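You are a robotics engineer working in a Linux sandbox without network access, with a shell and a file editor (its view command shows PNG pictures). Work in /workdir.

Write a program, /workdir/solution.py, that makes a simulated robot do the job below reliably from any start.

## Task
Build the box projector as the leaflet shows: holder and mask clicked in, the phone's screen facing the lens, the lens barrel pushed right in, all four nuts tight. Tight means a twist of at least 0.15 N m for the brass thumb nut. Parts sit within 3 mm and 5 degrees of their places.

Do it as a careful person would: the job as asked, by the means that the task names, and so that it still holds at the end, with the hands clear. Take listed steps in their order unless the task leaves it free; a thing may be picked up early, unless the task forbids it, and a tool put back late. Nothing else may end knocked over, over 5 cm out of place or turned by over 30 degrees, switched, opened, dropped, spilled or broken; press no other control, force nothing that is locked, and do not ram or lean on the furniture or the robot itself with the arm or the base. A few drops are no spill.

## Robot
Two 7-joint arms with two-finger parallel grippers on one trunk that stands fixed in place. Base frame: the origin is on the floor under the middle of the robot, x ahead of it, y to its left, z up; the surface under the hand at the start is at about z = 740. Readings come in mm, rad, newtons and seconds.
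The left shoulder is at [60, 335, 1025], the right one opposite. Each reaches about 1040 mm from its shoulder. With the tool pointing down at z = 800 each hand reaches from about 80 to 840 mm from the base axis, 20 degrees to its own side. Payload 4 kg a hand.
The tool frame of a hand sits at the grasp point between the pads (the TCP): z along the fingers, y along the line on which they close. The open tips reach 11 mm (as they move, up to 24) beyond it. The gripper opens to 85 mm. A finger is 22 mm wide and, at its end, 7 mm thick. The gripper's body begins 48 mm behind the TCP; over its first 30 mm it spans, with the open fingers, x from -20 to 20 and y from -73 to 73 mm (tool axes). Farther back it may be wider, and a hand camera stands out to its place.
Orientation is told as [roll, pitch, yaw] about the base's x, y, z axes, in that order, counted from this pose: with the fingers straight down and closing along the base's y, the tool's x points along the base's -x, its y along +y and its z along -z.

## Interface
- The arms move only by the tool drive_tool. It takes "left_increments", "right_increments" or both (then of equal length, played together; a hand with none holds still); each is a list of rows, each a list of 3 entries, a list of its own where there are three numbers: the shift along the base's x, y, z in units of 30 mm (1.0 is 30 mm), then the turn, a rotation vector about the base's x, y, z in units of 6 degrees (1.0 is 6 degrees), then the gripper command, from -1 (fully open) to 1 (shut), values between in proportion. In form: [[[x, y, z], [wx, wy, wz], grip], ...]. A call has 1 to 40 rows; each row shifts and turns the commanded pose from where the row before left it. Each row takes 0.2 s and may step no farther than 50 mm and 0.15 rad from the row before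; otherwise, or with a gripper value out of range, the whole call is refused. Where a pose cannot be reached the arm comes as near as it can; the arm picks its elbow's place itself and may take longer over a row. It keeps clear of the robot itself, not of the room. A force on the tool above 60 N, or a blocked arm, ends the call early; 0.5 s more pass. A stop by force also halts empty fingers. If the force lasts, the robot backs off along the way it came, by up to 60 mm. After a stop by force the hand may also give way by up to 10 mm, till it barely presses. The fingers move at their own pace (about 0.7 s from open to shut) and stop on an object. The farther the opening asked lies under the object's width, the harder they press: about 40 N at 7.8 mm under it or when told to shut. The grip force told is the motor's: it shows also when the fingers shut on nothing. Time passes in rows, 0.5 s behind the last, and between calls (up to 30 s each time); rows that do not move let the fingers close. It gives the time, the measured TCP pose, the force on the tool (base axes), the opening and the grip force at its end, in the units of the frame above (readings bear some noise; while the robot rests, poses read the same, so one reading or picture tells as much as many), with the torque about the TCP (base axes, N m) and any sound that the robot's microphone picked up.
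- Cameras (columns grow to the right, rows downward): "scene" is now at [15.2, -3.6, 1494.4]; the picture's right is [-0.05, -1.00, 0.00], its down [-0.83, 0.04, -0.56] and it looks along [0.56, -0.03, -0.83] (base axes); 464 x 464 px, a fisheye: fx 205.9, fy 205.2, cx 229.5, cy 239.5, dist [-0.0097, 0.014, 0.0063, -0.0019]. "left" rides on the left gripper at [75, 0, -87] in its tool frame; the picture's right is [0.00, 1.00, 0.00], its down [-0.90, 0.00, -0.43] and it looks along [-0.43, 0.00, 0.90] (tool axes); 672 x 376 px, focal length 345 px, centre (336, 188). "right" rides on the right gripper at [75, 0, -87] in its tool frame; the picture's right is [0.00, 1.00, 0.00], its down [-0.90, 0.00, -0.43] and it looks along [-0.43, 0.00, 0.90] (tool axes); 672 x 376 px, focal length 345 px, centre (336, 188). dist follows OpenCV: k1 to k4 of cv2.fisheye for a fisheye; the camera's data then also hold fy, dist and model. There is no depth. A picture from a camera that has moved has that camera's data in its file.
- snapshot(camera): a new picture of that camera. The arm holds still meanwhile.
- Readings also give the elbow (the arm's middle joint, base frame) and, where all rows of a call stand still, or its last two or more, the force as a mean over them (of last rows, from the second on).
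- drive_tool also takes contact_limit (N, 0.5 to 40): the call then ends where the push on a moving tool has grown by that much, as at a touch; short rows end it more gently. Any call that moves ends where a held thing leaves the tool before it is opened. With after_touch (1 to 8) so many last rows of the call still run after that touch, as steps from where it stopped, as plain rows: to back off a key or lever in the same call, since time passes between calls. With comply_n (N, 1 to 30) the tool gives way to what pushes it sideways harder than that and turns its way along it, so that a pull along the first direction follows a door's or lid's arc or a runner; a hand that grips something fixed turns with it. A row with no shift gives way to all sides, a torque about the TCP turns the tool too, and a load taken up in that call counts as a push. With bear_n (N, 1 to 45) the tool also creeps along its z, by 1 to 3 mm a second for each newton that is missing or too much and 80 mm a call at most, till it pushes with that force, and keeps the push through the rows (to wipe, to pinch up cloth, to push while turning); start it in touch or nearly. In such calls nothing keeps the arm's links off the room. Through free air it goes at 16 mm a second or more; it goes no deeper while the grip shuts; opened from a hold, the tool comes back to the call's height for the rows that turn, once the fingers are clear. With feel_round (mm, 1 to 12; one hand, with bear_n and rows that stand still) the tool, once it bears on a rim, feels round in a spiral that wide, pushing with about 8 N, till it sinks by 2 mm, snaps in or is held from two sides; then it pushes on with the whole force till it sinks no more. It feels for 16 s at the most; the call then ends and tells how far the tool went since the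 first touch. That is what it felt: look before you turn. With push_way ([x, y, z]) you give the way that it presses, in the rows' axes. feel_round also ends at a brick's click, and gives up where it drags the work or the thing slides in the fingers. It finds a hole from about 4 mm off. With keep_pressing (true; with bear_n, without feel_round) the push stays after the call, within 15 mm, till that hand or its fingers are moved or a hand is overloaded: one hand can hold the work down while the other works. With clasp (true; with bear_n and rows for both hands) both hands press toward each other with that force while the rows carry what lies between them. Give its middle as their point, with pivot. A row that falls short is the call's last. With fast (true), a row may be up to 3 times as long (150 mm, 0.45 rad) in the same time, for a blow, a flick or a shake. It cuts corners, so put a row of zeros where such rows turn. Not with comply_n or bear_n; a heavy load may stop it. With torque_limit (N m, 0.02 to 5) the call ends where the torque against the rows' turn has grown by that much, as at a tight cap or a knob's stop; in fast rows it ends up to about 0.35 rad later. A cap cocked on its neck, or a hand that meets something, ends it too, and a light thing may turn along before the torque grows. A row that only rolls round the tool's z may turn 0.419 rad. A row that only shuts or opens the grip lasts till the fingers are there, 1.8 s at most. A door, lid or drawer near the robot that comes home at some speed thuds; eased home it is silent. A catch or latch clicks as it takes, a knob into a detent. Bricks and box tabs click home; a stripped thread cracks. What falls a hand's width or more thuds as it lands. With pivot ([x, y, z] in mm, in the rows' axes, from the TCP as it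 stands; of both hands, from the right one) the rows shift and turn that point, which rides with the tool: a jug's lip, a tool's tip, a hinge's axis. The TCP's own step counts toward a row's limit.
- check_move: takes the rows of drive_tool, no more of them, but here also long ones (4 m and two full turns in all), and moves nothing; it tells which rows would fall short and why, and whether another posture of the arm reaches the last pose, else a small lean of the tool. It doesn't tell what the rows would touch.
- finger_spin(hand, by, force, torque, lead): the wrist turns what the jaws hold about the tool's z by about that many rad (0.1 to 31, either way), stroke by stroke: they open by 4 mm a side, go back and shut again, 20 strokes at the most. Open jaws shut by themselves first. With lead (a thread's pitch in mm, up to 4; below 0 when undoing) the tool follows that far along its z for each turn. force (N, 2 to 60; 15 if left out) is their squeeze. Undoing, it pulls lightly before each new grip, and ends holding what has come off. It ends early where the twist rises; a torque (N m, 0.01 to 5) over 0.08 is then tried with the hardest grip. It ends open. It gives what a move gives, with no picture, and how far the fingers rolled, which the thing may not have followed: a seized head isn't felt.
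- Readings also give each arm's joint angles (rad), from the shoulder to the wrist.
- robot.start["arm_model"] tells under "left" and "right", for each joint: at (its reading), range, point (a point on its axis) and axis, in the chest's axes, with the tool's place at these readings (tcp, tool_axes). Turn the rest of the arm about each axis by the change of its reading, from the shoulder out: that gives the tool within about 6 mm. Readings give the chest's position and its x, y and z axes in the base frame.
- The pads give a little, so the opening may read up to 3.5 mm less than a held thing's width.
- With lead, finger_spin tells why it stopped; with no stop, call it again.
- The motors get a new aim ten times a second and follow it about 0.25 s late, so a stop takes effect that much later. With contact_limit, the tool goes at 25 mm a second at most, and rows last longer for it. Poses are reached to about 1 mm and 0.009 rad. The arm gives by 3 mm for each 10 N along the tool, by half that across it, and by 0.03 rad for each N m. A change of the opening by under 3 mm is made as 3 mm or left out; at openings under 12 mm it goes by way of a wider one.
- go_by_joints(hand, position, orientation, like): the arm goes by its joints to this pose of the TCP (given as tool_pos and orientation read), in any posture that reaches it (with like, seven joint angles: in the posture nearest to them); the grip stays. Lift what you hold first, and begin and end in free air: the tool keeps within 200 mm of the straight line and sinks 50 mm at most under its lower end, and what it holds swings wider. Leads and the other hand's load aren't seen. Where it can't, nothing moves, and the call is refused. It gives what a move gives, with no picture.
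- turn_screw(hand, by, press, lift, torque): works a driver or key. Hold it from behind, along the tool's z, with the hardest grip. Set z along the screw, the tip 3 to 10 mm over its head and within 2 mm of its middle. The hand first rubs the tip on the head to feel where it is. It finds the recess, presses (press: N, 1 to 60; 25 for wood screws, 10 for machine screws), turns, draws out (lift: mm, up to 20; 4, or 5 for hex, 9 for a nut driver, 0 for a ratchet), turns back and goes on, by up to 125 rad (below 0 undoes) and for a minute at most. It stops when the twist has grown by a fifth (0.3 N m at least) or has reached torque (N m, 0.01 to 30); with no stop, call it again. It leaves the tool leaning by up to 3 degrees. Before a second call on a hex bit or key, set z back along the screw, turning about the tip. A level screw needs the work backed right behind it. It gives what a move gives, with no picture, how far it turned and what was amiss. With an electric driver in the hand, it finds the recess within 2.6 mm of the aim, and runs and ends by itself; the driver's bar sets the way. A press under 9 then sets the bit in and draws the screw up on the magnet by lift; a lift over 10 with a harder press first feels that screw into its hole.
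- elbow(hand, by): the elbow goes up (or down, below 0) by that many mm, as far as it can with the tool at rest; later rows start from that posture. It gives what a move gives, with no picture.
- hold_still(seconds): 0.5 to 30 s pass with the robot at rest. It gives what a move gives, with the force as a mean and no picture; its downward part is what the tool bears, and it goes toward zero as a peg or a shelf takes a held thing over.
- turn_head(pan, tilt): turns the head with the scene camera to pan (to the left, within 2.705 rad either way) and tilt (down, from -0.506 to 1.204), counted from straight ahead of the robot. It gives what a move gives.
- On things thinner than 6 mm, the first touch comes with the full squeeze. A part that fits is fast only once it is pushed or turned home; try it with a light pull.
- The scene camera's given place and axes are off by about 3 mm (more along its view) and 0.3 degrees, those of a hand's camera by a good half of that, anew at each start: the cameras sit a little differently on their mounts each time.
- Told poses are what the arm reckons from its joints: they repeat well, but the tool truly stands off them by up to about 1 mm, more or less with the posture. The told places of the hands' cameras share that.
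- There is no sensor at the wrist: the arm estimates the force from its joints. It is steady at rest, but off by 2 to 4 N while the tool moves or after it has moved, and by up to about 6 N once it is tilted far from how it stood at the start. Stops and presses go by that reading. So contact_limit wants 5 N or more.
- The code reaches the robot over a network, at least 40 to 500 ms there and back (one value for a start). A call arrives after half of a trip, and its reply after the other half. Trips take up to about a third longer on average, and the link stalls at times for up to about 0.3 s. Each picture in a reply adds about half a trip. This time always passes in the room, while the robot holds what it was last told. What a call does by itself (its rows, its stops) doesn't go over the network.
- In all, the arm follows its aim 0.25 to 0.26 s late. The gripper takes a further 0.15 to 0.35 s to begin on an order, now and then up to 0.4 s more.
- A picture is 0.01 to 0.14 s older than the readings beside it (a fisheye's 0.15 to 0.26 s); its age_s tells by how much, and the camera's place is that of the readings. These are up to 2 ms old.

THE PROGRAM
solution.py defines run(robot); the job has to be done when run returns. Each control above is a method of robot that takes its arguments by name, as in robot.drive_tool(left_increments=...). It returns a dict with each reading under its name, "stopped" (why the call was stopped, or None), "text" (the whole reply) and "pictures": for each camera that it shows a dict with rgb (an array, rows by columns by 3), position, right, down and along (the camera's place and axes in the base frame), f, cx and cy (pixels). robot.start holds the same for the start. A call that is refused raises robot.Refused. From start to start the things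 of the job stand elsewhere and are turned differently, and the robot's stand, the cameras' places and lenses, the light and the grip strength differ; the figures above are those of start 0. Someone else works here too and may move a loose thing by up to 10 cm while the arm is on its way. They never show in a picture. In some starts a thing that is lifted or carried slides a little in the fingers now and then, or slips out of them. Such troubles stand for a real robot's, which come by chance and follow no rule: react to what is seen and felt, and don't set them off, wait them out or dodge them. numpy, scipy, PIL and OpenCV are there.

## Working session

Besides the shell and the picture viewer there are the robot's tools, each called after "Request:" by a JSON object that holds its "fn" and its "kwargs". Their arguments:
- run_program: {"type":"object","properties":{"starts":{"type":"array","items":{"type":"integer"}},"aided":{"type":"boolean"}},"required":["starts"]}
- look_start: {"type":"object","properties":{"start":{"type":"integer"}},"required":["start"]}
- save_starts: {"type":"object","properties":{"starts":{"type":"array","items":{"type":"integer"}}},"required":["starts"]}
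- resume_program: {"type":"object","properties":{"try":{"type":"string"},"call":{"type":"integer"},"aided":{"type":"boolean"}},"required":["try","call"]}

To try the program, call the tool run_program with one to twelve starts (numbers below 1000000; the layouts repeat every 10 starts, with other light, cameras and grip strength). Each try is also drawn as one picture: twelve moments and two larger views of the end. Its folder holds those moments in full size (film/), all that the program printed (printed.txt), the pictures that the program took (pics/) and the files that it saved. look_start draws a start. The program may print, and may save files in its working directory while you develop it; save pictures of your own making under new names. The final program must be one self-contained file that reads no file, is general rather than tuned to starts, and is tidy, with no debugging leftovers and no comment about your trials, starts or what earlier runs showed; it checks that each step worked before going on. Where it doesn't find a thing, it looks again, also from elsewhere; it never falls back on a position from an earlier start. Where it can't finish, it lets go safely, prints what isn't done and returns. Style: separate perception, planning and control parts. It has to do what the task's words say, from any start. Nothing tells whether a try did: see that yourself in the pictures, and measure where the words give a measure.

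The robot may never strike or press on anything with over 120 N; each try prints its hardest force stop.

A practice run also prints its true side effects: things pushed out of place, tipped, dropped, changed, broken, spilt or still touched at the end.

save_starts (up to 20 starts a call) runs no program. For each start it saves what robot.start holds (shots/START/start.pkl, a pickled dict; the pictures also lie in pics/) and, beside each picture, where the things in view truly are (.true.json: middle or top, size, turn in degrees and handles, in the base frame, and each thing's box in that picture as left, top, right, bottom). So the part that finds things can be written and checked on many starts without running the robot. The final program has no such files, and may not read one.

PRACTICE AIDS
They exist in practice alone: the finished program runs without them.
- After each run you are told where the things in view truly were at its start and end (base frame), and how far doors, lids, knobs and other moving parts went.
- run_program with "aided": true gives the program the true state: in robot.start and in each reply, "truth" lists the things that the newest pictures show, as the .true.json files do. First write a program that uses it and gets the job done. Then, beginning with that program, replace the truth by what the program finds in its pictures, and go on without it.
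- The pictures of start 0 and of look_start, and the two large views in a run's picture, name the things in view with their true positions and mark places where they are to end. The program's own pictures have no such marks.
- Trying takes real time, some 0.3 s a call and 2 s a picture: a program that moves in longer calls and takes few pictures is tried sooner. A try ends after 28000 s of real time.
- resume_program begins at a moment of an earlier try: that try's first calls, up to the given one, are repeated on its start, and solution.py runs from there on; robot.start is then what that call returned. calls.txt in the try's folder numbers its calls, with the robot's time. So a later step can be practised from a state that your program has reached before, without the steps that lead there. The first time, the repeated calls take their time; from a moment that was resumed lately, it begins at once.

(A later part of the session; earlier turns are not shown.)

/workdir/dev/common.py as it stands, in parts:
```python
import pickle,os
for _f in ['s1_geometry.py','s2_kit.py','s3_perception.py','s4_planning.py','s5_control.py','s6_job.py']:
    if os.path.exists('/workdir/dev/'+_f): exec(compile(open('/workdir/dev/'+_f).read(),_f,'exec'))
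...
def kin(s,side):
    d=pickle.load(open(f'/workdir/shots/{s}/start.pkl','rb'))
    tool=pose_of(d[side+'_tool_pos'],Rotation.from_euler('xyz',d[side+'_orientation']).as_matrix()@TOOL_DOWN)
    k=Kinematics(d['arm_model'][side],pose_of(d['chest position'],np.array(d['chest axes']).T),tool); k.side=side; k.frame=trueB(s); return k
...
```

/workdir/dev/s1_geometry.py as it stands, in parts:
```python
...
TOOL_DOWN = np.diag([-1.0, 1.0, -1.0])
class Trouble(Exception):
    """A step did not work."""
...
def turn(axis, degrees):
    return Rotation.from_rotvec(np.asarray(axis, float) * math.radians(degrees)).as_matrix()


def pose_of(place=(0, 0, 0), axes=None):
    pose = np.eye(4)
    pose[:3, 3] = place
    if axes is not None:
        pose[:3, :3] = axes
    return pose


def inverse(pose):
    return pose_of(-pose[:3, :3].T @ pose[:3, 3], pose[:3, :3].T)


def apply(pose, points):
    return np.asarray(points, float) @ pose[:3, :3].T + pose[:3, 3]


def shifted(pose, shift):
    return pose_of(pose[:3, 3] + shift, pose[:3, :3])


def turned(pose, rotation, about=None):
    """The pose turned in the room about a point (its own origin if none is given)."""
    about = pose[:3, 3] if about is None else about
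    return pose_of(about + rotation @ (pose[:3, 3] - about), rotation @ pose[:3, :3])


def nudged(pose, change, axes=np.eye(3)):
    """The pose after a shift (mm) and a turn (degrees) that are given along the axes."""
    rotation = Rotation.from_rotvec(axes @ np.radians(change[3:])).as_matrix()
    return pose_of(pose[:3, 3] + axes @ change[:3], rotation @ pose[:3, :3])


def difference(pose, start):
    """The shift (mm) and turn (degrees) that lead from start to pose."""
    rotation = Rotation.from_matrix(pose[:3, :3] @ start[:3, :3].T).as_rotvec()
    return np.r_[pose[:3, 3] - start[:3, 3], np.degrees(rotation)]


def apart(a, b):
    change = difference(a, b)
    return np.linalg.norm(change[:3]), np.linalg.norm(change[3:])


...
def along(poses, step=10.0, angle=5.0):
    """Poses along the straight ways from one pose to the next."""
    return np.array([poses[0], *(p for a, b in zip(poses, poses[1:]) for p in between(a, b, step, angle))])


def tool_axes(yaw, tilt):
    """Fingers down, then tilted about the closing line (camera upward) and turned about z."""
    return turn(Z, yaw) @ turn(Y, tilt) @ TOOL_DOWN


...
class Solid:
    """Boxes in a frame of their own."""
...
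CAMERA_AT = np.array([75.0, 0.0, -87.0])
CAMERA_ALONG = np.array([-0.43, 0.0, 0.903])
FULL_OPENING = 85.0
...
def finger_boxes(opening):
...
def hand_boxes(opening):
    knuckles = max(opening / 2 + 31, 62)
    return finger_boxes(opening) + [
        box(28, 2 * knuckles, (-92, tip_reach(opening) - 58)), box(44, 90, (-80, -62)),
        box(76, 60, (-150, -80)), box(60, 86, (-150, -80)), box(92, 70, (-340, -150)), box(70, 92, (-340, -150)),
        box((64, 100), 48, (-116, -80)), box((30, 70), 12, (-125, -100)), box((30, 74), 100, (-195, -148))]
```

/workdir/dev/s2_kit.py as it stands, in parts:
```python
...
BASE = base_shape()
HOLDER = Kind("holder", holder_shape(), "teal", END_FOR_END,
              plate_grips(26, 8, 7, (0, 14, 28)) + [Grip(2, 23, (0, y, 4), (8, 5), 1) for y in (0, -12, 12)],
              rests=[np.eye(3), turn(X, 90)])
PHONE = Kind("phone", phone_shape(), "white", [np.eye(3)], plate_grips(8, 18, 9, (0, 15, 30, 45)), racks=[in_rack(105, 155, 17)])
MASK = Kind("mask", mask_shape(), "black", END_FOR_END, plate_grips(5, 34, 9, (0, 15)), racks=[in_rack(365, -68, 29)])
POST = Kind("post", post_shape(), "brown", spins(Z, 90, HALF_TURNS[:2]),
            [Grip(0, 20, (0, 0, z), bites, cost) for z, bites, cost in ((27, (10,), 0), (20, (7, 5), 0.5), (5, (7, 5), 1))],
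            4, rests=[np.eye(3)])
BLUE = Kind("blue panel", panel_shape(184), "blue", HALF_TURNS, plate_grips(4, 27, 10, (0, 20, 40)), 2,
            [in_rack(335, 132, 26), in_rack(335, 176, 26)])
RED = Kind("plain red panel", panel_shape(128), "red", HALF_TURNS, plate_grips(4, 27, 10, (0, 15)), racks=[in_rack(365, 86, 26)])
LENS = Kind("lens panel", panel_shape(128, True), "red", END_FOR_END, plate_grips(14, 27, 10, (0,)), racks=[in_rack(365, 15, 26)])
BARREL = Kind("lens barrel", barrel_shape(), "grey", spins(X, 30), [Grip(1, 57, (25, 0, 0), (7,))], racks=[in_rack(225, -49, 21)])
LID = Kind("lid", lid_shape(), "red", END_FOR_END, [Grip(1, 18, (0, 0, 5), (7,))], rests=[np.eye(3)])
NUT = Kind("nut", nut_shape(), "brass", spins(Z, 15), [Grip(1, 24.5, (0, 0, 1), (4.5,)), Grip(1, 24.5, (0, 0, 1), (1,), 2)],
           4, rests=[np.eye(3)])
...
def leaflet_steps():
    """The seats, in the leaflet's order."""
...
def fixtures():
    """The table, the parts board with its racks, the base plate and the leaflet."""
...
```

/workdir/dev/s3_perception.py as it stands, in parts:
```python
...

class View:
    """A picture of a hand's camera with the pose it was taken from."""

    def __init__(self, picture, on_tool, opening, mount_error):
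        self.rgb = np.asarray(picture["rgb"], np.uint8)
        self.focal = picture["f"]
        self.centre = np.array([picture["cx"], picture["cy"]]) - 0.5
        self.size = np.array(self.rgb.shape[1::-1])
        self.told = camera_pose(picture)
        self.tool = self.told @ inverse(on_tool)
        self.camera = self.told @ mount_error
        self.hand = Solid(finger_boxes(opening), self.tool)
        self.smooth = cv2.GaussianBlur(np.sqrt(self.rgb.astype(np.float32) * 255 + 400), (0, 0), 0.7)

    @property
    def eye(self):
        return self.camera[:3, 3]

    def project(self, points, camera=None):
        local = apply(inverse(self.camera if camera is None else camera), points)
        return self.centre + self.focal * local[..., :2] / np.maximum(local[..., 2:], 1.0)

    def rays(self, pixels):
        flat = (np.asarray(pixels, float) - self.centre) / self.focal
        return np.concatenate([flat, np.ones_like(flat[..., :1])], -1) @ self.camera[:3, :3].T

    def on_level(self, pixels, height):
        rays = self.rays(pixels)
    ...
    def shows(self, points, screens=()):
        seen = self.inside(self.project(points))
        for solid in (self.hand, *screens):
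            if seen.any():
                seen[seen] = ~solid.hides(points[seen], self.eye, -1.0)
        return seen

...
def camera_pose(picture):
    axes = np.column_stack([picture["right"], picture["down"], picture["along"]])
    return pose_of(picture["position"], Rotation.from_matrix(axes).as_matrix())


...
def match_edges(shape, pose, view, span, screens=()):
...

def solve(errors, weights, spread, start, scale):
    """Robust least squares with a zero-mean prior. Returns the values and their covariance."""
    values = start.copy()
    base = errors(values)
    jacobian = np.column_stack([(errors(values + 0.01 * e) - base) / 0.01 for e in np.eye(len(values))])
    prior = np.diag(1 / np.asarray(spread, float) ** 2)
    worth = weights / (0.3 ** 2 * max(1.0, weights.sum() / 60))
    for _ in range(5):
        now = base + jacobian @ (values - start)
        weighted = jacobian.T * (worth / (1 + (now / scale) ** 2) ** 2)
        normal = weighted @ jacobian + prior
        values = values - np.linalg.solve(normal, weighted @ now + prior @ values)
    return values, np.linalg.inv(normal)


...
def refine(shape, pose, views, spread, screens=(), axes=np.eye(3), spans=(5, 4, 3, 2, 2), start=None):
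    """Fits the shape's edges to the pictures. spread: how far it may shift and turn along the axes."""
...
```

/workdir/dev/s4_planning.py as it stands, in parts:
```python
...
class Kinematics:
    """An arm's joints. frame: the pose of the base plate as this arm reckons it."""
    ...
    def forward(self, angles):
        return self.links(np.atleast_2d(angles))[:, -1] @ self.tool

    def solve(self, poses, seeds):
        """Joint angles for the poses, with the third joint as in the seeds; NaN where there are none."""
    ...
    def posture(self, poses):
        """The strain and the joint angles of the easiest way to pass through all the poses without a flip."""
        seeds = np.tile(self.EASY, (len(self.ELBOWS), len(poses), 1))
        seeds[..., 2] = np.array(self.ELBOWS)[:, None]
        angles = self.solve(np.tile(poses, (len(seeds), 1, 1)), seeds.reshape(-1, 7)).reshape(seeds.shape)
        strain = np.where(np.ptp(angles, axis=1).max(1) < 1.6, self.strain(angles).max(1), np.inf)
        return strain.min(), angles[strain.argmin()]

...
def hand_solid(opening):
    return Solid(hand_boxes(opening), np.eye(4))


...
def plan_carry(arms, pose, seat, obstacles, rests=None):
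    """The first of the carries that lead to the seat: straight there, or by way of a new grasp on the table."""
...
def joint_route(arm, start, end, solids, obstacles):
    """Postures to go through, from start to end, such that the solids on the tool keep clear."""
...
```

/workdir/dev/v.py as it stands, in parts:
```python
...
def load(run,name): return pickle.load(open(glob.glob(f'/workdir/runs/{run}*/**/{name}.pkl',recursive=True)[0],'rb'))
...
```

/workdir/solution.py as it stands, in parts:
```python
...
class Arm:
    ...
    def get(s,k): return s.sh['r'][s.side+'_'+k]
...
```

```bash
cd /workdir/dev; python3 - <<'E'
s=open('s3_perception.py').read()
a=s.index('class View:'); b=s.index('    def project(')
s=s[:a]+'''class View:
    """A picture of a hand's camera. tool: where the hand was; mount: where the camera sits on it."""

    def __init__(self, picture, tool, mount, opening):
        self.rgb = np.asarray(picture["rgb"], np.uint8)
        self.focal = picture["f"]
        self.centre = np.array([picture["cx"], picture["cy"]]) - 0.5
        self.size = np.array(self.rgb.shape[1::-1])
        self.tool, self.mount, self.opening = tool, mount, opening
        self.smooth = cv2.GaussianBlur(np.sqrt(self.rgb.astype(np.float32) * 255 + 400), (0, 0), 0.7)

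    @property
    def camera(self):
        return self.tool @ self.mount

    @property
    def eye(self):
        return self.camera[:3, 3]

'''+s[b:]
s=s.replace("for solid in (self.hand, *screens):","for solid in (Solid(finger_boxes(self.opening), self.tool), *screens):")
s+='''

def calibrate(views):
    """From views of the base plate: the camera's true mount, and the plate's pose in the views' frame."""
    fits = [refine(BASE, np.eye(4), [view], (6, 6, 6, 0.3, 0.3, 1), spans=(9, 6, 4, 3, 2, 2)) for view in views]
    matches = [match_edges(BASE, fit.pose, view, 2) for fit, view in zip(fits, views) if fit.quality > 0.5]
    if len(matches) < 3:
        raise Trouble("the base plate is not seen well enough")
    mount = views[0].mount

    def errors(values):
        camera, plate = mount @ nudged(np.eye(4), values[:6]), nudged(np.eye(4), values[6:12])
        return np.concatenate([m.errors(shifted(plate, shift), m.view.tool @ camera)
                               for m, shift in zip(matches, values[12:].reshape(-1, 3))])

    spread = np.r_[1.5, 1.5, 2, 0.2, 0.2, 0.2, 9, 9, 9, 0.03, 0.03, 2, np.full(3 * len(matches), 0.35)]
    weights = np.concatenate([m.weights for m in matches])
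    values = np.zeros(len(spread))
    for scale in (20, 3, 1):
        values, _ = solve(errors, weights, spread, values, scale, 400)
    return mount @ nudged(np.eye(4), values[:6]), nudged(np.eye(4), values[6:12])
'''
s=s.replace("def solve(errors, weights, spread, start, scale):","def solve(errors, weights, spread, start, scale, worth_at_most=60):").replace("weights.sum() / 60)","weights.sum() / worth_at_most)")
open('s3_perception.py','w').write(s)
s=open('s4_planning.py').read()
s+='''

def viewpoint(target, distance, heading, tilt):
    """The tool pose from which the camera looks at the target; it stands out from the hand toward the heading."""
    axes = tool_axes(heading + 180, tilt)
    return pose_of(target - axes @ (CAMERA_AT + distance * CAMERA_ALONG), axes)


def heading_of(direction):
    return math.degrees(math.atan2(direction[1], direction[0]))
'''
open('s4_planning.py','w').write(s)
E
cat > s5_control.py <<'E'


# ======================================================================================
# Control
# ======================================================================================

class Link:
    """The robot's calls and its latest readings."""

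    def __init__(self, robot):
        self.robot = robot
        self.readings = robot.start

    def call(self, name, **arguments):
        try:
            reply = getattr(self.robot, name)(**arguments)
        except self.robot.Refused as refusal:
            raise Trouble(f"{name} was refused: {refusal}") from None
        if "left_tool_pos" in reply:
            self.readings = reply
        log_call(name, arguments, reply)  #DEV
        return reply


class Arm:
    """One arm, moved in the frame of the base plate."""

    def __init__(self, link, side):
        self.link, self.side = link, side
        start = link.readings
        chest = pose_of(start["chest position"], np.transpose(start["chest axes"]))
        self.joints = Kinematics(start["arm_model"][side], chest, self.told)
        self.joints.side = side  #DEV
        self.told_mount = inverse(self.told) @ camera_pose(start["pictures"][side])
        self.mount = self.told_mount
        self.aim = self.told
        self.grip = 1.0 if self.read("grasp_force") > 5 else 1 - 2 * min(self.opening / FULL_OPENING, 1)

    def read(self, name):
        return self.link.readings[f"{self.side}_{name}"]

    @property
    def told(self):
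        return pose_of(self.read("tool_pos"), Rotation.from_euler("xyz", self.read("orientation")).as_matrix() @ TOOL_DOWN)

    @property
    def tool(self):
        return inverse(self.joints.frame) @ self.told

    @property
    def aimed(self):
        return inverse(self.joints.frame) @ self.aim

    @property
    def opening(self):
        return self.read("opening")

    @property
    def force(self):
        return np.array(self.read("contact_force")) @ self.joints.frame[:3, :3]

    def look(self):
        picture = self.link.call("snapshot", camera=self.side)["pictures"][self.side]
        tool = inverse(self.joints.frame) @ camera_pose(picture) @ inverse(self.told_mount)
        view = View(picture, tool, self.mount, self.opening)
        log_view(self, view)  #DEV
        return view

    def drive(self, poses, step=25.0, angle=5.0, rest=0, **options):
        """Goes through the poses on straight lines, then rests for some rows. False if it was stopped."""
        aims = list(along([self.aim, *(self.joints.frame @ pose for pose in poses)], step, angle))
        aims += aims[-1:] * rest
        changes = [difference(b, a) for a, b in zip(aims, aims[1:])]
        rows = [[(change[:3] / 30).tolist(), (change[3:] / 6).tolist(), float(self.grip)] for change in changes]
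        for first in range(0, len(rows), 40):
            reply = self.link.call("drive_tool", **{f"{self.side}_increments": rows[first:first + 40]}, **options)
            if reply["stopped"] or "out of reach" in reply["text"]:
                self.aim = self.told
                return False
        self.aim = aims[-1]
        return True

    def move(self, *poses, step=25.0, rest=0):
        if not self.drive(poses, step, rest=rest) and apart(self.tool, poses[-1])[0] > 4:
            raise Trouble("the arm did not get there")

    def feel(self, pose, limit=8.0, step=5.0):
        """Goes to the pose unless it meets something on the way. True if it got there."""
        return self.drive([pose], step, contact_limit=limit)

    def jaws(self, opening):
        self.grip = 1 - 2 * opening / FULL_OPENING
        self.drive([], rest=1)

    def press(self, way, force, rows=6, **options):
        """Pushes along the way with the force."""
        self.drive([], rest=rows, bear_n=force, push_way=(self.joints.frame[:3, :3] @ way).tolist(), **options)

    def wait(self, seconds=0.6):
        self.link.call("hold_still", seconds=seconds)

    def go_by_joints(self, angles, pose=None):
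        told = self.joints.frame @ (self.joints.forward(angles)[0] if pose is None else pose)
        orientation = Rotation.from_matrix(told[:3, :3] @ TOOL_DOWN).as_euler("xyz")
        reply = self.link.call("go_by_joints", hand=self.side, position=told[:3, 3].tolist(),
                               orientation=orientation.tolist(), like=angles.tolist())
        self.aim = told
        if reply["stopped"] or apart(self.told, told)[0] > 4:
            self.aim = self.told
            raise Trouble(f"the arm was stopped on its way: {reply['stopped']}")

    def travel(self, poses, solids, obstacles):
        """Goes through free air to the first of the poses, in a posture that suits them all."""
        strain, angles = self.joints.posture(np.array(poses))
        if strain == np.inf:
            raise Trouble("out of reach")
        *stops, last = joint_route(self.joints, np.array(self.read("joint angles")), angles[0], solids, obstacles)
        for stop in stops:
            self.go_by_joints(stop)
        self.go_by_joints(last, poses[0])
E
cat > devlog.py <<'E'


import pickle, time
np.set_printoptions(precision=2, suppress=True, linewidth=220)
LOG = open("log.txt", "w")
DEV = {"n": 0, "calls": 0, "truth": None, "t0": time.time(), "clock": 0}
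def note(*a):
    print("[%d %.0f]" % (DEV["calls"], DEV["clock"]), *a, file=LOG, flush=True)
def log_call(name, arguments, reply):
    DEV["calls"] += 1
    DEV["clock"] = reply.get("clock", DEV["clock"])
    if reply.get("truth"): DEV["truth"] = reply["truth"]
    extra = [l for l in reply["text"].split("\n") if not l.startswith(("left_", "right_", "chest", "head", "clock", "left joints", "right joints"))]
    side = arguments.get("hand") or arguments.get("camera") or ("left" if "left_increments" in arguments else "right")
    if name != "snapshot":
        opts = {k: v for k, v in arguments.items() if k not in ("left_increments", "right_increments", "hand", "position", "orientation", "like")}
        if name == "go_by_joints": opts = "dq %.2f" % np.abs(np.array(arguments["like"]) - reply[side + "_joint angles"]).max()
        note("  .", name[:5], side[0], opts or "", reply[side + "_tool_pos"], "F", reply[side + "_contact_force"], "T", reply[side + "_ft_torque"], "o", reply[side + "_opening"], "q", np.array(reply[side + "_joint angles"]), [e[:150] for e in extra] or "")
def log_view(arm, view):
    view.name = "v%03d" % DEV["n"]; DEV["n"] += 1
    pickle.dump(dict(rgb=view.rgb, f=view.focal, cx=view.centre[0] + .5, cy=view.centre[1] + .5, tool=view.tool, mount=view.mount, opening=view.opening,
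                     side=arm.side, frame=arm.joints.frame, truth=DEV["truth"]), open(view.name + ".pkl", "wb"))
    note("  . look", arm.side[0], view.name)
def truth_of(word, near=None, frame=None):
    ts = [t for t in DEV["truth"] or [] if word in t["name"]]
    if not ts: return None
    f = (lambda c: np.array(c)) if frame is None else (lambda c: apply(inverse(frame), c))
    if near is not None: ts.sort(key=lambda t: np.linalg.norm(f(t["centre"]) - near))
    return f(ts[0]["centre"]), ts[0]["yaw"], ts[0]["tilt"]
E
cat > build.py <<'E'
import sys,re
final='final' in sys.argv
job=[a for a in sys.argv[1:] if a.endswith('.py')] or ['s6_job.py']
src=open('/workdir/dev/s1_geometry.py').read()
if not final: src+=open('/workdir/dev/devlog.py').read()
for f in ['s2_kit.py','s3_perception.py','s4_planning.py','s5_control.py']+job: src+=open('/workdir/dev/'+f).read()
if final: src=''.join(l for l in src.splitlines(True) if '#DEV' not in l)
compile(src,'solution.py','exec')
open('/workdir/solution.py','w').write(src)
print(len(src.splitlines()),'lines')
E
cat > x_common.py <<'E'


TB = pose_of((560, 55, 761), turn(Z, -90))
class Lab:
    def __init__(s, robot):
        s.link = Link(robot); s.L, s.R = Arm(s.link, "left"), Arm(s.link, "right")
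        s.fx = fixtures()
        for a in (s.L, s.R): a.joints.frame = TB.copy()
        iB = inverse(TB)
        s.parts = {"holder": [HOLDER, iB @ pose_of((710, 130, 765))], "phone": [PHONE, PHONE.racks[0]], "mask": [MASK, MASK.racks[0]],
                   "lid": [LID, iB @ pose_of((662, 377, 761), turn(Z, -90))], "b0": [BLUE, BLUE.racks[0]], "b1": [BLUE, BLUE.racks[1]],
                   "red": [RED, RED.racks[0]], "lens": [LENS, LENS.racks[0]], "barrel": [BARREL, BARREL.racks[0]],
                   "p0": [POST, iB @ pose_of((342, 140, 780), turn(Z, 80))], "p1": [POST, iB @ pose_of((539, 504, 789), turn(Z, 108))],
                   "p2": [POST, iB @ pose_of((410, 411, 780), turn(Z, 63))], "p3": [POST, iB @ pose_of((394, 454, 750), turn(Z, -84) @ turn(X, 90))],
                   "n0": [NUT, iB @ pose_of((480, 266, 756))], "n1": [NUT, iB @ pose_of((526, 323, 756))],
                   "n2": [NUT, iB @ pose_of((645, 204, 756))], "n3": [NUT, iB @ pose_of((688, 233, 756))]}
    def other(s, a): return s.R if a is s.L else s.L
    def obs(s, a, *without):
        o = s.other(a)
        return list(s.fx.values()) + [Solid(k.shape.boxes, p) for n, (k, p) in s.parts.items() if n not in without] + [Solid(hand_boxes(o.opening), o.tool)]
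    def go(s, a, pose): a.travel([pose], [hand_solid(round(a.opening))], s.obs(a))
    def park(s, a):
        sg = -1 if a is s.L else 1
        pose = viewpoint(np.array([0, 0, 60.]), 390, heading_of((-sg * 330, 110)), -38)
        if apart(a.tool, pose)[0] > 10:
            if a.opening < 80: a.jaws(85)
            s.go(a, pose)
    def calib(s, a):
        s.park(s.other(a)); vs = []
        sg = 1 if a is s.L else -1
        for d, h, t in ((300, 270, 0), (280, 270 + 90 * sg, 25), (290, 90, 45), (260, 90, 15)):
            s.go(a, viewpoint(np.zeros(3), d, h, t)); a.wait(); vs.append(a.look())
        m, plate = calibrate(vs)
        note("calib", a.side, difference(m, a.told_mount), difference(plate, np.eye(4)))
        a.mount = m; a.joints.frame = a.joints.frame @ plate
    def save(s):
        note("STATE", repr({a.side: (a.mount.round(5).tolist(), a.joints.frame.round(5).tolist()) for a in (s.L, s.R)}))
    def screens(s, *without):
        return [s.fx["racks"]] + [Solid(k.shape.boxes, p) for n, (k, p) in s.parts.items() if n not in without]
    def pick(s, name, seat, arms=None):
        kind, pose = s.parts[name]
        arms = arms or [s.L, s.R]
        c = plan_carry([a.joints for a in arms], pose, seat, s.obs(arms[0], name)[:-1])
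        a = s.L if c.arm is s.L.joints else s.R
        s.park(s.other(a))
        a.jaws(c.pick.opening)
        a.travel(c.pick.empty[::-1] + c.pick.laden[1:], [hand_solid(c.pick.opening)], s.obs(a))
        vs = []; p = c.pick.pose
        for back in (70, 25):
            t = p @ c.grasp.hold
            a.move(shifted(t, -back * t[:3, 2]), rest=3); vs.append(a.look())
            f = refine(kind.shape, c.pick.pose, vs, (3, 3, .7, .5, .5, 4), s.screens(name) + [s.fx["table"]], start=p); p = f.pose
            note("fit", name, difference(p, c.pick.pose), "q %.2f" % f.quality, f.count, f.doubt)
        t = p @ c.grasp.hold
        if not a.feel(t): note("TOUCHED on pick")
        a.jaws(0); note("gripped", a.opening, c.grasp.width)
        s.hold = inverse(p) @ a.tool; s.c = c; s.a = a; s.name = name; s.kind = kind
        d = t @ inverse(c.pick.laden[0])
        a.move(d @ c.pick.laden[1], step=10); a.move(d @ c.pick.laden[2])
        a.travel(c.place.laden[::-1] + c.place.empty[1:], [hand_solid(round(c.grasp.width)), Solid(kind.shape.boxes, inverse(s.hold))], s.obs(a, name))
        s.goal = c.place.pose
        return a
    def at(s, d, yaw=0): return turned(shifted(s.goal, np.array(d, float)), turn(Z, yaw)) @ s.hold
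    def anchor(s, a, v, screens):
        f = refine(BASE, np.eye(4), [v], (1.5, 1.5, .7, .05, .05, .2), screens, spans=(5, 3, 2, 2))
        note("anchor", a.side, difference(f.pose, np.eye(4)), "q %.2f" % f.quality, f.count, f.doubt)
        if f.quality > .4: v.tool = inverse(f.pose) @ v.tool; a.joints.frame = a.joints.frame @ f.pose
    def sight(s, word):
        a, o = s.a, s.other(s.a)
        own, side = a.look(), o.look()
        held = Solid(s.kind.shape.boxes, own.tool @ inverse(s.hold)); hand = Solid(hand_boxes(a.opening), own.tool)
        s.anchor(a, own, s.screens(s.name) + [held]); s.anchor(o, side, s.screens(s.name) + [held, hand])
        ex = own.tool @ inverse(s.hold)
        scr = s.screens(s.name) + [Solid(finger_boxes(a.opening), own.tool), s.fx["base"]]
        for vs in ([own], [side], [own, side]):
            f = refine(s.kind.shape, ex, vs, (3, .6, 3, .3, 3, .3), scr, axes=own.tool[:3, :3])
            note("inhand", len(vs), difference(f.pose, ex), "q %.2f" % f.quality, f.count, f.doubt)
        s.hold = inverse(f.pose) @ own.tool
        note("held at", difference(f.pose, s.goal), f.pose[:3, 3], "truth", truth_of(word, f.pose[:3, 3], TB))
    def where(s, tag=""):
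        note(tag, "part", difference(s.a.tool @ inverse(s.hold), s.goal), "F", s.a.force, "aim-tool", difference(s.a.aim, s.a.told)[:3])
    def release(s, word):
        a = s.a
        a.aim = a.aim; a.jaws(s.c.place.opening)
        s.parts[s.name][1] = s.goal
        a.move(s.c.place.empty[1], step=12); a.move(s.c.place.empty[2], rest=2)
        a.look(); note("released truth", truth_of(word, s.goal[:3, 3], TB))
E
cat > x1.py <<'E'
def probe(lab, offsets, top, depth):
    a = lab.a
    for d in offsets:
        a.move(lab.at((d[0], d[1], top + 3)), step=5, rest=2); lab.where("above %s" % (d,))
        a.move(lab.at((d[0], d[1], top - depth)), step=1.5, rest=2); lab.where("DOWN  %s" % (d,))
        a.move(lab.at((d[0], d[1], top + 3)), step=5)
def run(robot):
    lab = Lab(robot); steps = leaflet_steps()
    lab.calib(lab.L); lab.calib(lab.R); lab.save()
    a = lab.pick("holder", steps[0], [lab.L])
    a.move(lab.at((0, 0, 18)), rest=4); lab.sight("holder")
    probe(lab, [(2, 0), (1.4, 0), (.7, 0), (0, 2), (0, 1.4), (0, .7), (-1.4, 0), (0, -1.4), (0, 0)], 8, 3)
    a.move(lab.at((0, 0, 11)), rest=4); lab.sight("holder")
    a.feel(lab.at((0, 0, -1)), 10, 1.5); lab.where("feel")
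    for f in (8, 15, 25):
        a.press(-Z, f); lab.where("press %d" % f)
    a.move(lab.at((0, 0, 0))); lab.where("back")
    lab.release("holder")
    note("real", time.time() - DEV["t0"])
E
python3 build.py x_common.py x1.py
```

```text
1174 lines
```

Request:
{"fn": "run_program", "kwargs": {"starts": [0], "aided": true}}

```text
start 0: the program crashed; ended at 0 s after 0 calls; force stops 0; side effects: none; picture: runs/009_start0/film.png
truly, at the start (base frame, mm): white phone middle [715.0, -50.0, 778.0], turned 180.0 degrees; grooved corner post middle [394.0, 454.0, 750.0], turned -84.0 degrees; grooved corner post middle [410.0, 411.0, 780.0], turned 63.0 degrees; grooved corner post middle [539.0, 504.0, 789.0], turned 108.0 degrees; grooved corner post middle [342.0, 140.0, 780.0], turned 80.0 degrees; long blue panel middle [736.0, -280.0, 787.0], turned -90.0 degrees; long blue panel middle [692.0, -280.0, 787.0], turned -90.0 degrees; plain red panel middle [646.0, -310.0, 787.0], turned -90.0 degrees; red lens panel middle [575.0, -310.0, 787.0], turned -90.0 degrees; lens barrel middle [511.0, -170.0, 782.0], turned -90.0 degrees; projector lid middle [662.0, 377.0, 761.0], turned -90.0 degrees; teal phone holder middle [710.0, 130.0, 765.0], turned 0.0 degrees; black light mask middle [492.0, -310.0, 790.0], turned 0.0 degrees; brass thumb nut middle [480.0, 266.0, 756.0], turned -54.0 degrees; brass thumb nut middle [526.0, 323.0, 756.0], turned 13.0 degrees; brass thumb nut middle [645.0, 204.0, 756.0], turned -167.0 degrees
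truly, at the end (base frame, mm): white phone middle [715.0, -50.0, 778.0], turned 180.0 degrees; grooved corner post middle [394.0, 454.0, 750.0], turned -84.0 degrees; grooved corner post middle [410.0, 411.0, 780.0], turned 63.0 degrees; grooved corner post middle [539.0, 504.0, 789.0], turned 108.0 degrees; grooved corner post middle [342.0, 140.0, 780.0], turned 80.0 degrees; long blue panel middle [736.0, -280.0, 787.0], turned -90.0 degrees; long blue panel middle [692.0, -280.0, 787.0], turned -90.0 degrees; plain red panel middle [646.0, -310.0, 787.0], turned -90.0 degrees; red lens panel middle [575.0, -310.0, 787.0], turned -90.0 degrees; lens barrel middle [511.0, -170.0, 782.0], turned -90.0 degrees; projector lid middle [662.0, 377.0, 761.0], turned -90.0 degrees; teal phone holder middle [710.0, 130.0, 765.0], turned 0.0 degrees; black light mask middle [492.0, -310.0, 790.0], turned 0.0 degrees; brass thumb nut middle [480.0, 266.0, 756.0], turned -54.0 degrees; brass thumb nut middle [526.0, 323.0, 756.0], turned 13.0 degrees; brass thumb nut middle [645.0, 204.0, 756.0], turned -167.0 degrees
Traceback (most recent call last):
  File "solution.py", line 1164, in run
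    lab.calib(lab.L); lab.calib(lab.R); lab.save()
    ~~~~~~~~~^^^^^^^
  File "solution.py", line 1097, in calib
    s.park(s.other(a)); vs = []
    ~~~~~~^^^^^^^^^^^^
  File "solution.py", line 1095, in park
    s.go(a, pose)
    ~~~~^^^^^^^^^
  File "solution.py", line 1089, in go
    def go(s, a, pose): a.travel([pose], [hand_solid(round(a.opening))], s.obs(a))
                        ~~~~~~~~^^^^^^^^^^^^^^^^^^^^^^^^^^^^^^^^^^^^^^^^^^^^^^^^^^
  File "solution.py", line 1064, in travel
    raise Trouble("out of reach")
<run_path>.Trouble: out of reach
```

```bash
cd /workdir/dev; cat > t3.py <<'E'
from common import *
for tgt,d,v,t in [(60,390,(330,110),-38),(60,390,(330,110),-25),(60,390,(330,200),-30),(60,380,(300,220),-35),(60,380,(250,250),-35),(60,380,(330,110),80),(60,380,(300,220),80)]:
  print(d,v,t)
  for side,sg in (('left',-1),('right',1)):
    out=[]
    for s in (0,1,2,6):
        k=kin(s,side); h=heading_of((-sg*v[0],v[1]))
        pose=viewpoint(np.array([0,0,tgt*1.]),d,h+(180 if t<0 else 0),t)
        st,q=k.posture(pose[None]); out.append('%.1f %s'%(st,q[0].round(1)))
    print('  ',side,pose[:3,3].round(),apply(pose,CAMERA_AT).round(),*out)
E
python3 t3.py
```

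```text
390 (330, 110) -38
   left [-224.  -75.  212.] [-331. -110.  234.] 0.5 [-0.8  0.4 -0.6  1.9 -0.6  0.9 -1.3] 0.5 [-0.9  0.6 -0.6  1.6 -0.4  1.1 -1.3] 0.6 [-0.5  0.4 -0.6  2.  -0.6  0.7 -1.4] 0.6 [-0.6  0.5 -0.6  1.8 -0.5  0.8 -1.5]
   right [224. -75. 212.] [ 331. -110.  234.] 0.6 [-0.5  0.4 -0.6  2.  -0.6  0.7 -1.5] 0.8 [-0.2  0.5 -0.6  1.8 -0.5  0.6 -1.8] 0.5 [-0.8  0.4 -0.6  1.9 -0.6  0.9 -1.3] 0.6 [-0.6  0.5 -0.6  1.8 -0.5  0.8 -1.5]
390 (330, 110) -25
   left [-186.  -62.  261.] [-285.  -95.  308.] 0.6 [-0.5  0.3 -0.6  1.7 -0.3  1.  -1.8] 0.5 [-0.7  0.5 -0.6  1.5 -0.2  1.2 -1.7] 0.8 [-0.3  0.3 -0.6  1.7 -0.2  0.9 -2. ] 0.7 [-0.4  0.4 -0.6  1.6 -0.2  1.  -2. ]
   right [186. -62. 261.] [285. -95. 308.] 0.8 [-0.3  0.3 -0.6  1.7 -0.2  0.9 -2.1] 1.0 [-0.   0.5 -0.6  1.4 -0.   0.9 -2.4] 0.6 [-0.5  0.3 -0.6  1.7 -0.3  1.  -1.8] 0.7 [-0.4  0.4 -0.6  1.6 -0.2  1.  -2. ]
390 (330, 200) -30
   left [-182. -110.  243.] [-275. -167.  281.] 0.7 [-0.7  0.2 -0.6  2.  -0.5  0.8 -1.7] 0.6 [-0.8  0.3 -0.6  1.8 -0.4  0.9 -1.6] 0.9 [-0.3  0.2 -0.6  2.  -0.4  0.7 -2. ] 0.8 [-0.5  0.3 -0.6  1.9 -0.4  0.7 -2. ]
   right [ 182. -110.  243.] [ 275. -167.  281.] 1.0 [-0.3  0.2 -0.6  2.  -0.4  0.7 -2.1] 1.2 [ 0.3  0.3 -0.2  1.8 -0.4  0.6 -2.3] 0.8 [-0.6  0.2 -0.6  2.  -0.5  0.8 -1.7] 0.8 [-0.4  0.3 -0.6  1.9 -0.4  0.7 -2. ]
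380 (300, 220) -35
   left [-177. -130.  219.] [-267. -196.  247.] 1.0 [-1.1  0.2 -1.   2.2 -0.7  0.6 -1.6] 0.7 [-0.9  0.3 -0.6  2.  -0.6  0.8 -1.5] 1.2 [-0.3  0.1 -0.6  2.2 -0.7  0.5 -1.8] 0.9 [-0.5  0.2 -0.6  2.1 -0.7  0.5 -1.8]
   right [ 177. -130.  219.] [ 267. -196.  247.] 1.2 [-0.3  0.1 -0.6  2.2 -0.7  0.4 -1.9] 1.2 [-0.4  0.7 -1.4  2.   1.1  0.6  2.6] 1.1 [-1.   0.2 -1.   2.2 -0.7  0.6 -1.6] 0.9 [-0.5  0.2 -0.6  2.1 -0.6  0.5 -1.8]
380 (250, 250) -35
   left [-155. -155.  219.] [-234. -234.  247.] 2.6 [-1.1 -0.  -1.   2.3 -0.9  0.6 -1.6] 0.8 [-0.9  0.2 -0.6  2.2 -0.7  0.7 -1.5] 2.2 [-0.6  0.1 -1.   2.3 -0.5  0.3 -2.3] 1.3 [-0.4  0.1 -0.6  2.2 -0.7  0.4 -2. ]
   right [ 155. -155.  219.] [ 234. -234.  247.] 2.1 [-0.5  0.1 -1.   2.3 -0.4  0.3 -2.4] 0.9 [-0.3  0.6 -1.4  2.   1.3  0.7  2.1] 2.6 [-1.  -0.  -1.   2.3 -0.9  0.6 -1.6] 1.3 [-0.4  0.1 -0.6  2.2 -0.7  0.4 -2. ]
380 (330, 110) 80
   left [-225.  -75.  192.] [-294.  -98.  281.] 0.9 [-1.4  1.5 -1.4  2.   0.1  0.6  1.6] 0.8 [-1.4  1.5 -1.4  1.6  0.   1.   1.7] 0.9 [-1.2  1.5 -1.4  2.1  0.1  0.3  1.6] 0.8 [-1.2  1.5 -1.4  1.9  0.   0.5  1.6]
   right [225. -75. 192.] [294. -98. 281.] 1.0 [-1.2  1.5 -1.4  2.2  0.1  0.3  1.6] 1.0 [-0.8  1.5 -1.4  2.1 -0.1  0.   1.7] 0.9 [-1.4  1.5 -1.4  2.   0.1  0.6  1.6] 0.8 [-1.2  1.5 -1.4  1.9  0.   0.5  1.6]
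380 (300, 220) 80
   left [-191. -140.  192.] [-250. -183.  281.] inf [-1.4  1.2 -1.   2.5 -1.6  0.5 -2.9] 1.1 [-1.6  1.5 -1.4  2.2  0.1  0.4  1.6] inf [-1.   1.3 -1.   2.7 -2.5  0.8 -2.1] inf [-1.1  1.2 -1.   2.5 -2.   0.6 -2.6]
   right [ 191. -140.  192.] [ 250. -183.  281.] inf [-0.9  1.3 -1.   2.7 -2.5  0.9 -2.1] inf [-0.5  1.2 -1.   2.5  0.4 -1.1  0.9] inf [-1.4  1.2 -1.   2.5 -1.7  0.5 -2.8] inf [-1.1  1.2 -1.   2.5 -2.1  0.6 -2.6]
```

```bash
cd /workdir/dev; sed -i 's/heading_of((-sg \* 330, 110)), -38)/heading_of((sg * 330, -110)), -38)/' x_common.py
cat > mock.py <<'E'
"""kinematic dry run: catches python errors and reach problems"""
import sys,pickle,os,copy,numpy as np
os.makedirs('/tmp/mock',exist_ok=True); os.chdir('/tmp/mock')
G={'__name__':'sol'}; import types; m=types.ModuleType('sol'); sys.modules['sol']=m; G=m.__dict__
exec(compile(open('/workdir/solution.py').read(),'solution.py','exec'),G)
from scipy.spatial.transform import Rotation
class Robot:
    class Refused(Exception): pass
    def __init__(s,n):
        s.start=pickle.load(open(f'/workdir/shots/{n}/start.pkl','rb')); s.r=dict(s.start); s.r['text']=''
        s.T={k:m.pose_of(s.r[k+'_tool_pos'],Rotation.from_euler('xyz',s.r[k+'_orientation']).as_matrix()@m.TOOL_DOWN) for k in ('left','right')}
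        s.mt={k:m.inverse(s.T[k])@m.camera_pose(s.start['pictures'][k]) for k in s.T}
        s.k={k:m.Kinematics(s.start['arm_model'][k],m.pose_of(s.r['chest position'],np.transpose(s.r['chest axes'])),s.T[k].copy()) for k in s.T}
    def out(s,dt):
        s.r=dict(s.r); s.r['clock']+=dt
        for k,T in s.T.items():
            s.r[k+'_tool_pos']=T[:3,3].round(1).tolist(); s.r[k+'_orientation']=Rotation.from_matrix(T[:3,:3]@m.TOOL_DOWN).as_euler('xyz').tolist()
        return s.r
    def drive_tool(s,**a):
        for k in s.T:
            rows=a.get(k+'_increments') or []
            for d,w,g in rows:
                assert np.linalg.norm(d)*30<=50 and np.linalg.norm(w)*6<=8.6 and -1<=g<=1
                s.T[k]=m.nudged(s.T[k],np.r_[np.array(d)*30,np.array(w)*6]); s.r[k+'_opening']=(1-g)*42.5
            if rows:
                n=len(rows); q=s.k[k].solve(s.T[k][None],np.array([s.r[k+'_joint angles']]))[0]
                if np.isnan(q).any(): print('UNREACHABLE ROW',k,s.T[k][:3,3])
                else: s.r[k+'_joint angles']=q.tolist()
        return s.out(n*.2+.5)
    def go_by_joints(s,hand,position,orientation,like):
        s.T[hand]=m.pose_of(position,Rotation.from_euler('xyz',orientation).as_matrix()@m.TOOL_DOWN); s.r[hand+'_joint angles']=like; return s.out(4)
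    def hold_still(s,seconds): return s.out(seconds)
    def finger_spin(s,**a): return s.out(5)
    def snapshot(s,camera):
        p=dict(s.start['pictures'][camera]); C=s.T[camera]@s.mt[camera]; p.update(position=C[:3,3],right=C[:3,0],down=C[:3,1],along=C[:3,2],rgb=p['rgb']*0)
        return dict(text='',stopped=None,pictures={camera:p})
m.calibrate=lambda vs:(vs[0].mount,np.eye(4))
m.run(Robot(int(sys.argv[1]) if len(sys.argv)>1 else 0)); print('dry run ok',m.DEV['calls'],'calls',round(m.DEV['clock']),'s')
E
python3 build.py x_common.py x1.py; python3 mock.py
```

```text
1174 lines
dry run ok 82 calls 122 s
```

Request:
{"fn": "run_program", "kwargs": {"starts": [0], "aided": true}}

```text
start 0: the program ran to its end; ended at 186 s after 82 calls; force stops 0; side effects: none; picture: runs/010_start0/film.png
truly, at the start (base frame, mm): white phone middle [715.0, -50.0, 778.0], turned 180.0 degrees; grooved corner post middle [394.0, 454.0, 750.0], turned -84.0 degrees; grooved corner post middle [410.0, 411.0, 780.0], turned 63.0 degrees; grooved corner post middle [539.0, 504.0, 789.0], turned 108.0 degrees; grooved corner post middle [342.0, 140.0, 780.0], turned 80.0 degrees; long blue panel middle [736.0, -280.0, 787.0], turned -90.0 degrees; long blue panel middle [692.0, -280.0, 787.0], turned -90.0 degrees; plain red panel middle [646.0, -310.0, 787.0], turned -90.0 degrees; red lens panel middle [575.0, -310.0, 787.0], turned -90.0 degrees; lens barrel middle [511.0, -170.0, 782.0], turned -90.0 degrees; projector lid middle [662.0, 377.0, 761.0], turned -90.0 degrees; teal phone holder middle [710.0, 130.0, 765.0], turned 0.0 degrees; black light mask middle [492.0, -310.0, 790.0], turned 0.0 degrees; brass thumb nut middle [480.0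, 266.0, 756.0], turned -54.0 degrees; brass thumb nut middle [526.0, 323.0, 756.0], turned 13.0 degrees; brass thumb nut middle [645.0, 204.0, 756.0], turned -167.0 degrees
truly, at the end (base frame, mm): white phone middle [715.0, -50.0, 778.0], turned 180.0 degrees; grooved corner post middle [394.0, 454.0, 750.0], turned -84.0 degrees; grooved corner post middle [410.0, 411.0, 780.0], turned 63.0 degrees; grooved corner post middle [539.0, 504.0, 789.0], turned 108.0 degrees; grooved corner post middle [342.0, 140.0, 780.0], turned 80.0 degrees; long blue panel middle [736.0, -280.0, 787.0], turned -90.0 degrees; long blue panel middle [692.0, -280.0, 787.0], turned -90.0 degrees; plain red panel middle [646.0, -310.0, 787.0], turned -90.0 degrees; red lens panel middle [575.0, -310.0, 787.0], turned -90.0 degrees; lens barrel middle [511.0, -170.0, 782.0], turned -90.0 degrees; projector lid middle [662.0, 377.0, 761.0], turned -90.0 degrees; teal phone holder middle [564.0, 119.0, 776.0], turned 90.0 degrees; black light mask middle [492.0, -310.0, 790.0], turned 0.0 degrees; brass thumb nut middle [480.0, 266.0, 756.0], turned -54.0 degrees; brass thumb nut middle [526.0, 323.0, 756.0], turned 13.0 degrees; brass thumb nut middle [645.0, 204.0, 756.0], turned -167.0 degrees
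```

```bash
cd /workdir; d=$(ls -d runs/* | tail -1); grep -v '  \. ' $d/log.txt | cut -c1-200; grep 'go_by' $d/log.txt | awk '{print $7}' | tr '\n' ' '; tail -22 $d/log.txt | grep '  \. ' | cut -c1-330
```

```text
[14 43] calib left [-2.97  0.51  2.03  0.17  0.11 -0.15] [-1.16  0.7   0.08 -0.02  0.05 -0.  ]
[28 86] calib right [-1.43  1.35  1.45  0.18  0.03 -0.24] [ 0.08 -0.01 -1.2   0.01  0.02  0.02]
[28 86] STATE {'left': ([[0.00116, -0.90366, -0.42824, 70.72588], [1.0, 0.00148, -0.00041, 1.20919], [0.001, -0.42824, 0.90366, -85.36726], [0.0, 0.0, 0.0, 1.0]], [[-3e-05, 1.0, 0.00028, 560.70222], [
[33 103] fit holder [ 0.16  0.38  0.75 -0.23  0.24  0.05] q 0.96 222 [0.05 0.11 0.25 0.42 0.25 0.05]
[35 105] fit holder [ 0.09  0.19  0.71 -0.16  0.25  0.01] q 0.89 442 [0.05 0.1  0.2  0.38 0.23 0.04]
[37 109] gripped 26.0 26
[43 122] anchor left [ 0.09  0.2   0.09 -0.02  0.01  0.03] q 0.95 184 [0.03 0.03 0.04 0.04 0.03 0.02]
[43 122] anchor right [ 1.37 -0.99  0.07 -0.03  0.03  0.07] q 0.95 404 [0.26 0.1  0.2  0.04 0.04 0.05]
[43 122] inhand 1 [ 1.11 -0.48 -0.57 -0.19 -0.14 -0.04] q 0.84 205 [0.05 0.06 0.12 0.22 0.16 0.04]
[43 122] inhand 1 [ 0.03  0.08 -0.62  0.48  0.3  -0.27] q 0.75 228 [0.14 0.52 0.31 0.27 0.2  0.26]
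[43 122] inhand 2 [ 1.05 -0.42 -0.26  0.17  0.08 -0.05] q 0.81 435 [0.05 0.06 0.09 0.24 0.15 0.06]
[43 122] held at [-0.81  1.78 18.4   0.28  0.41  0.07] [-62.81   1.78  25.9 ] truth (array([-63.,   2.,  26.]), 90.0, 0)
[44 125] above (2, 0) part [ 1.63  0.09 11.03 -0.2   0.24  0.05] F [-1.  -1.5  2. ] aim-tool [-0.18 -0.26 -0.03]
[45 127] DOWN  (2, 0) part [ 1.93  0.84  7.33 -0.09  0.24 -0.  ] F [-2.51 -0.7   6.  ] aim-tool [-0.88  0.04 -2.33]
[47 129] above (1.4, 0) part [ 0.93  0.14 10.93 -0.09  0.24  0.05] F [-0.4 -1.1  0.6] aim-tool [-0.18 -0.36  0.07]
[48 132] DOWN  (1.4, 0) part [ 1.33  0.94  7.63 -0.09  0.24 -0.  ] F [-1.81 -1.    6.2 ] aim-tool [-0.98  0.04 -2.63]
[50 134] above (0.7, 0) part [ 0.03  0.34 11.03 -0.09  0.24  0.05] F [-1.3 -0.3  0.5] aim-tool [-0.38 -0.56 -0.03]
[51 136] DOWN  (0.7, 0) part [ 0.48  0.54  7.53 -0.09  0.35  0.07] F [-2.51 -0.6   5.6 ] aim-tool [-0.58 -0.06 -2.53]
[53 139] above (0, 2) part [-0.47  2.14 11.73 -0.09  0.24  0.05] F [-1.7 -1.5 -0.5] aim-tool [-0.18 -0.36 -0.73]
[54 141] DOWN  (0, 2) part [-0.27  2.54  7.53 -0.09  0.24  0.05] F [-1.31 -1.1   5.1 ] aim-tool [-0.58 -0.15 -2.53]
[56 144] above (0, 1.4) part [-0.47  1.99 10.82 -0.2   0.24  0.05] F [-0.5 -0.8 -0.7] aim-tool [-0.68 -0.36  0.17]
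[57 146] DOWN  (0, 1.4) part [-0.47  1.74  7.53 -0.09  0.24  0.05] F [-1.21 -1.4   6.3 ] aim-tool [-0.38 -0.36 -2.53]
[59 149] above (0, 0.7) part [-0.47  0.84 11.43 -0.09  0.24  0.05] F [ 0.6 -0.6 -0.2] aim-tool [-0.18 -0.36 -0.43]
[60 151] DOWN  (0, 0.7) part [-0.07  1.34  7.53 -0.09  0.24 -0.  ] F [-0.51 -2.3   5.4 ] aim-tool [-0.68  0.04 -2.53]
[62 154] above (-1.4, 0) part [-1.87  0.24 11.62 -0.09  0.24  0.05] F [ 0.6 -0.9 -0.5] aim-tool [-0.28 -0.36 -0.63]
[63 156] DOWN  (-1.4, 0) part [-0.97  0.74  7.53 -0.09  0.24 -0.  ] F [ 1.39 -1.2   4.7 ] aim-tool [-0.78  0.54 -2.53]
[65 158] above (0, -1.4) part [ 0.03 -0.66 11.23 -0.09  0.24  0.05] F [ 0.2 -0.4 -0.7] aim-tool [-0.78  0.14 -0.23]
[66 160] DOWN  (0, -1.4) part [ 0.92 -1.66  7.13 -0.09 -0.16 -0.05] F [ 0.99 -1.5   6.1 ] aim-tool [ 0.22  0.84 -2.13]
[68 163] above (0, 0) part [-0.42  0.17 11.23 -0.03 -0.1   0.01] F [-0.4 -0.9  0.5] aim-tool [-0.18 -0.46 -0.23]
[69 165] DOWN  (0, 0) part [-0.26  0.24  7.33 -0.09  0.01 -0.09] F [-0.81 -1.1   6.2 ] aim-tool [-0.28 -0.26 -2.33]
[73 168] anchor left [-0.61  0.28 -0.11  0.03  0.03  0.02] q 0.96 156 [0.03 0.03 0.04 0.04 0.04 0.02]
[73 168] anchor right [-0.33  0.16  0.16 -0.03  0.03  0.05] q 0.95 381 [0.25 0.1  0.2  0.04 0.04 0.05]
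[73 168] inhand 1 [ 0.06 -0.02 -0.34 -0.08 -0.23  0.05] q 0.81 205 [0.05 0.06 0.13 0.21 0.17 0.04]
[73 168] inhand 1 [ 0.04  0.41 -0.25  0.32  0.   -0.08] q 0.72 228 [0.14 0.52 0.31 0.27 0.2  0.26]
[73 168] inhand 2 [ 0.04  0.01 -0.3   0.08 -0.11  0.04] q 0.77 434 [0.05 0.06 0.1  0.24 0.16 0.05]
[73 168] held at [-1.18  2.2  10.85 -0.03 -0.01  0.07] [-63.18   2.2   18.35] truth (array([-64.,   2.,  19.]), 90.0, 0)
[74 172] feel part [ 0.8   0.2   7.41 -0.03 -0.19  0.04] F [-0.6 -0.7  2.1] aim-tool [0. 0. 0.]
[75 174] press 8 part [ 0.7   0.3   7.31 -0.03 -0.19  0.04] F [ 0.19 -2.    7.  ] aim-tool [-0.1 -0.1  0.1]
[76 176] press 15 part [ 0.8   0.3   7.31 -0.03 -0.19 -0.08] F [-0.82 -2.2  14.5 ] aim-tool [-0.1  0.   0.1]
[77 178] press 25 part [ 0.92  0.56  7.31  0.08 -0.02 -0.06] F [-2.24 -5.   23.7 ] aim-tool [-0.3  0.2  0.1]
[78 179] back part [ 1.02  0.71  7.12  0.42 -0.02  0.  ] F [ -3.97 -10.2   36.99] aim-tool [-0.52  1.02 -7.11]
[82 185] released truth (array([-64.,   4.,  15.]), 90.0, 0)
[82 185] real 169.66787838935852
0.04 0.05 0.03 0.04 0.02 0.03 0.02 0.04 0.00 0.06 0.05 0.04 0.02 0.03 0.04 [74 172]   . drive l {'contact_limit': 10} [560.0, 118.7, 802.4] F [-0.7, 0.6, 2.1] T [-0.08, -0.07, 0.22] o 26.0 q [ 0.15  0.81 -0.46  1.6   0.57  0.75 -0.87] ["stopped in row 7 (left hand): the force on the tool changed by as much as was asked; the commanded pose now lies on the row's line, as far along as th"]
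[75 174]   . drive l {'bear_n': 8, 'push_way': [-0.00011315332742746111, 0.0015657407195564508, -0.9999987678254026]} [560.1, 118.8, 802.3] F [-2.0, -0.2, 7.0] T [-0.03, 0.01, 0.23] o 26.0 q [ 0.15  0.81 -0.46  1.6   0.57  0.75 -0.87] 
[76 176]   . drive l {'bear_n': 15, 'push_way': [-0.00011315332742746111, 0.0015657407195564508, -0.9999987678254026]} [560.1, 118.7, 802.3] F [-2.2, 0.8, 14.5] T [0.01, 0.2, 0.27] o 26.0 q [ 0.15  0.81 -0.46  1.6   0.57  0.75 -0.87] 
[77 178]   . drive l {'bear_n': 25, 'push_way': [-0.00011315332742746111, 0.0015657407195564508, -0.9999987678254026]} [560.3, 118.5, 802.3] F [-5.0, 2.2, 23.7] T [0.12, 0.29, 0.22] o 26.0 q [ 0.15  0.81 -0.45  1.6   0.57  0.75 -0.87] 
[78 179]   . drive l  [560.3, 118.4, 802.1] F [-10.2, 3.9, 37.0] T [0.05, 0.24, 0.24] o 26.0 q [ 0.16  0.81 -0.45  1.61  0.57  0.74 -0.88] 
[79 181]   . drive l  [561.0, 118.8, 801.5] F [-0.1, 0.0, 1.8] T [0.05, -0.06, 0.24] o 41.6 q [ 0.16  0.81 -0.44  1.61  0.57  0.74 -0.88] 
[80 183]   . drive l  [548.8, 119.0, 849.6] F [-1.3, 0.5, -0.1] T [-0.12, -0.3, 0.01] o 41.6 q [ 0.14  0.71 -0.48  1.61  0.51  0.83 -0.84] 
[81 185]   . drive l  [548.9, 118.9, 885.5] F [-0.7, 0.3, -0.5] T [-0.04, -0.21, 0.01] o 41.6 q [ 0.13  0.66 -0.5   1.57  0.47  0.91 -0.81] 
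[82 185]   . look l v014
```

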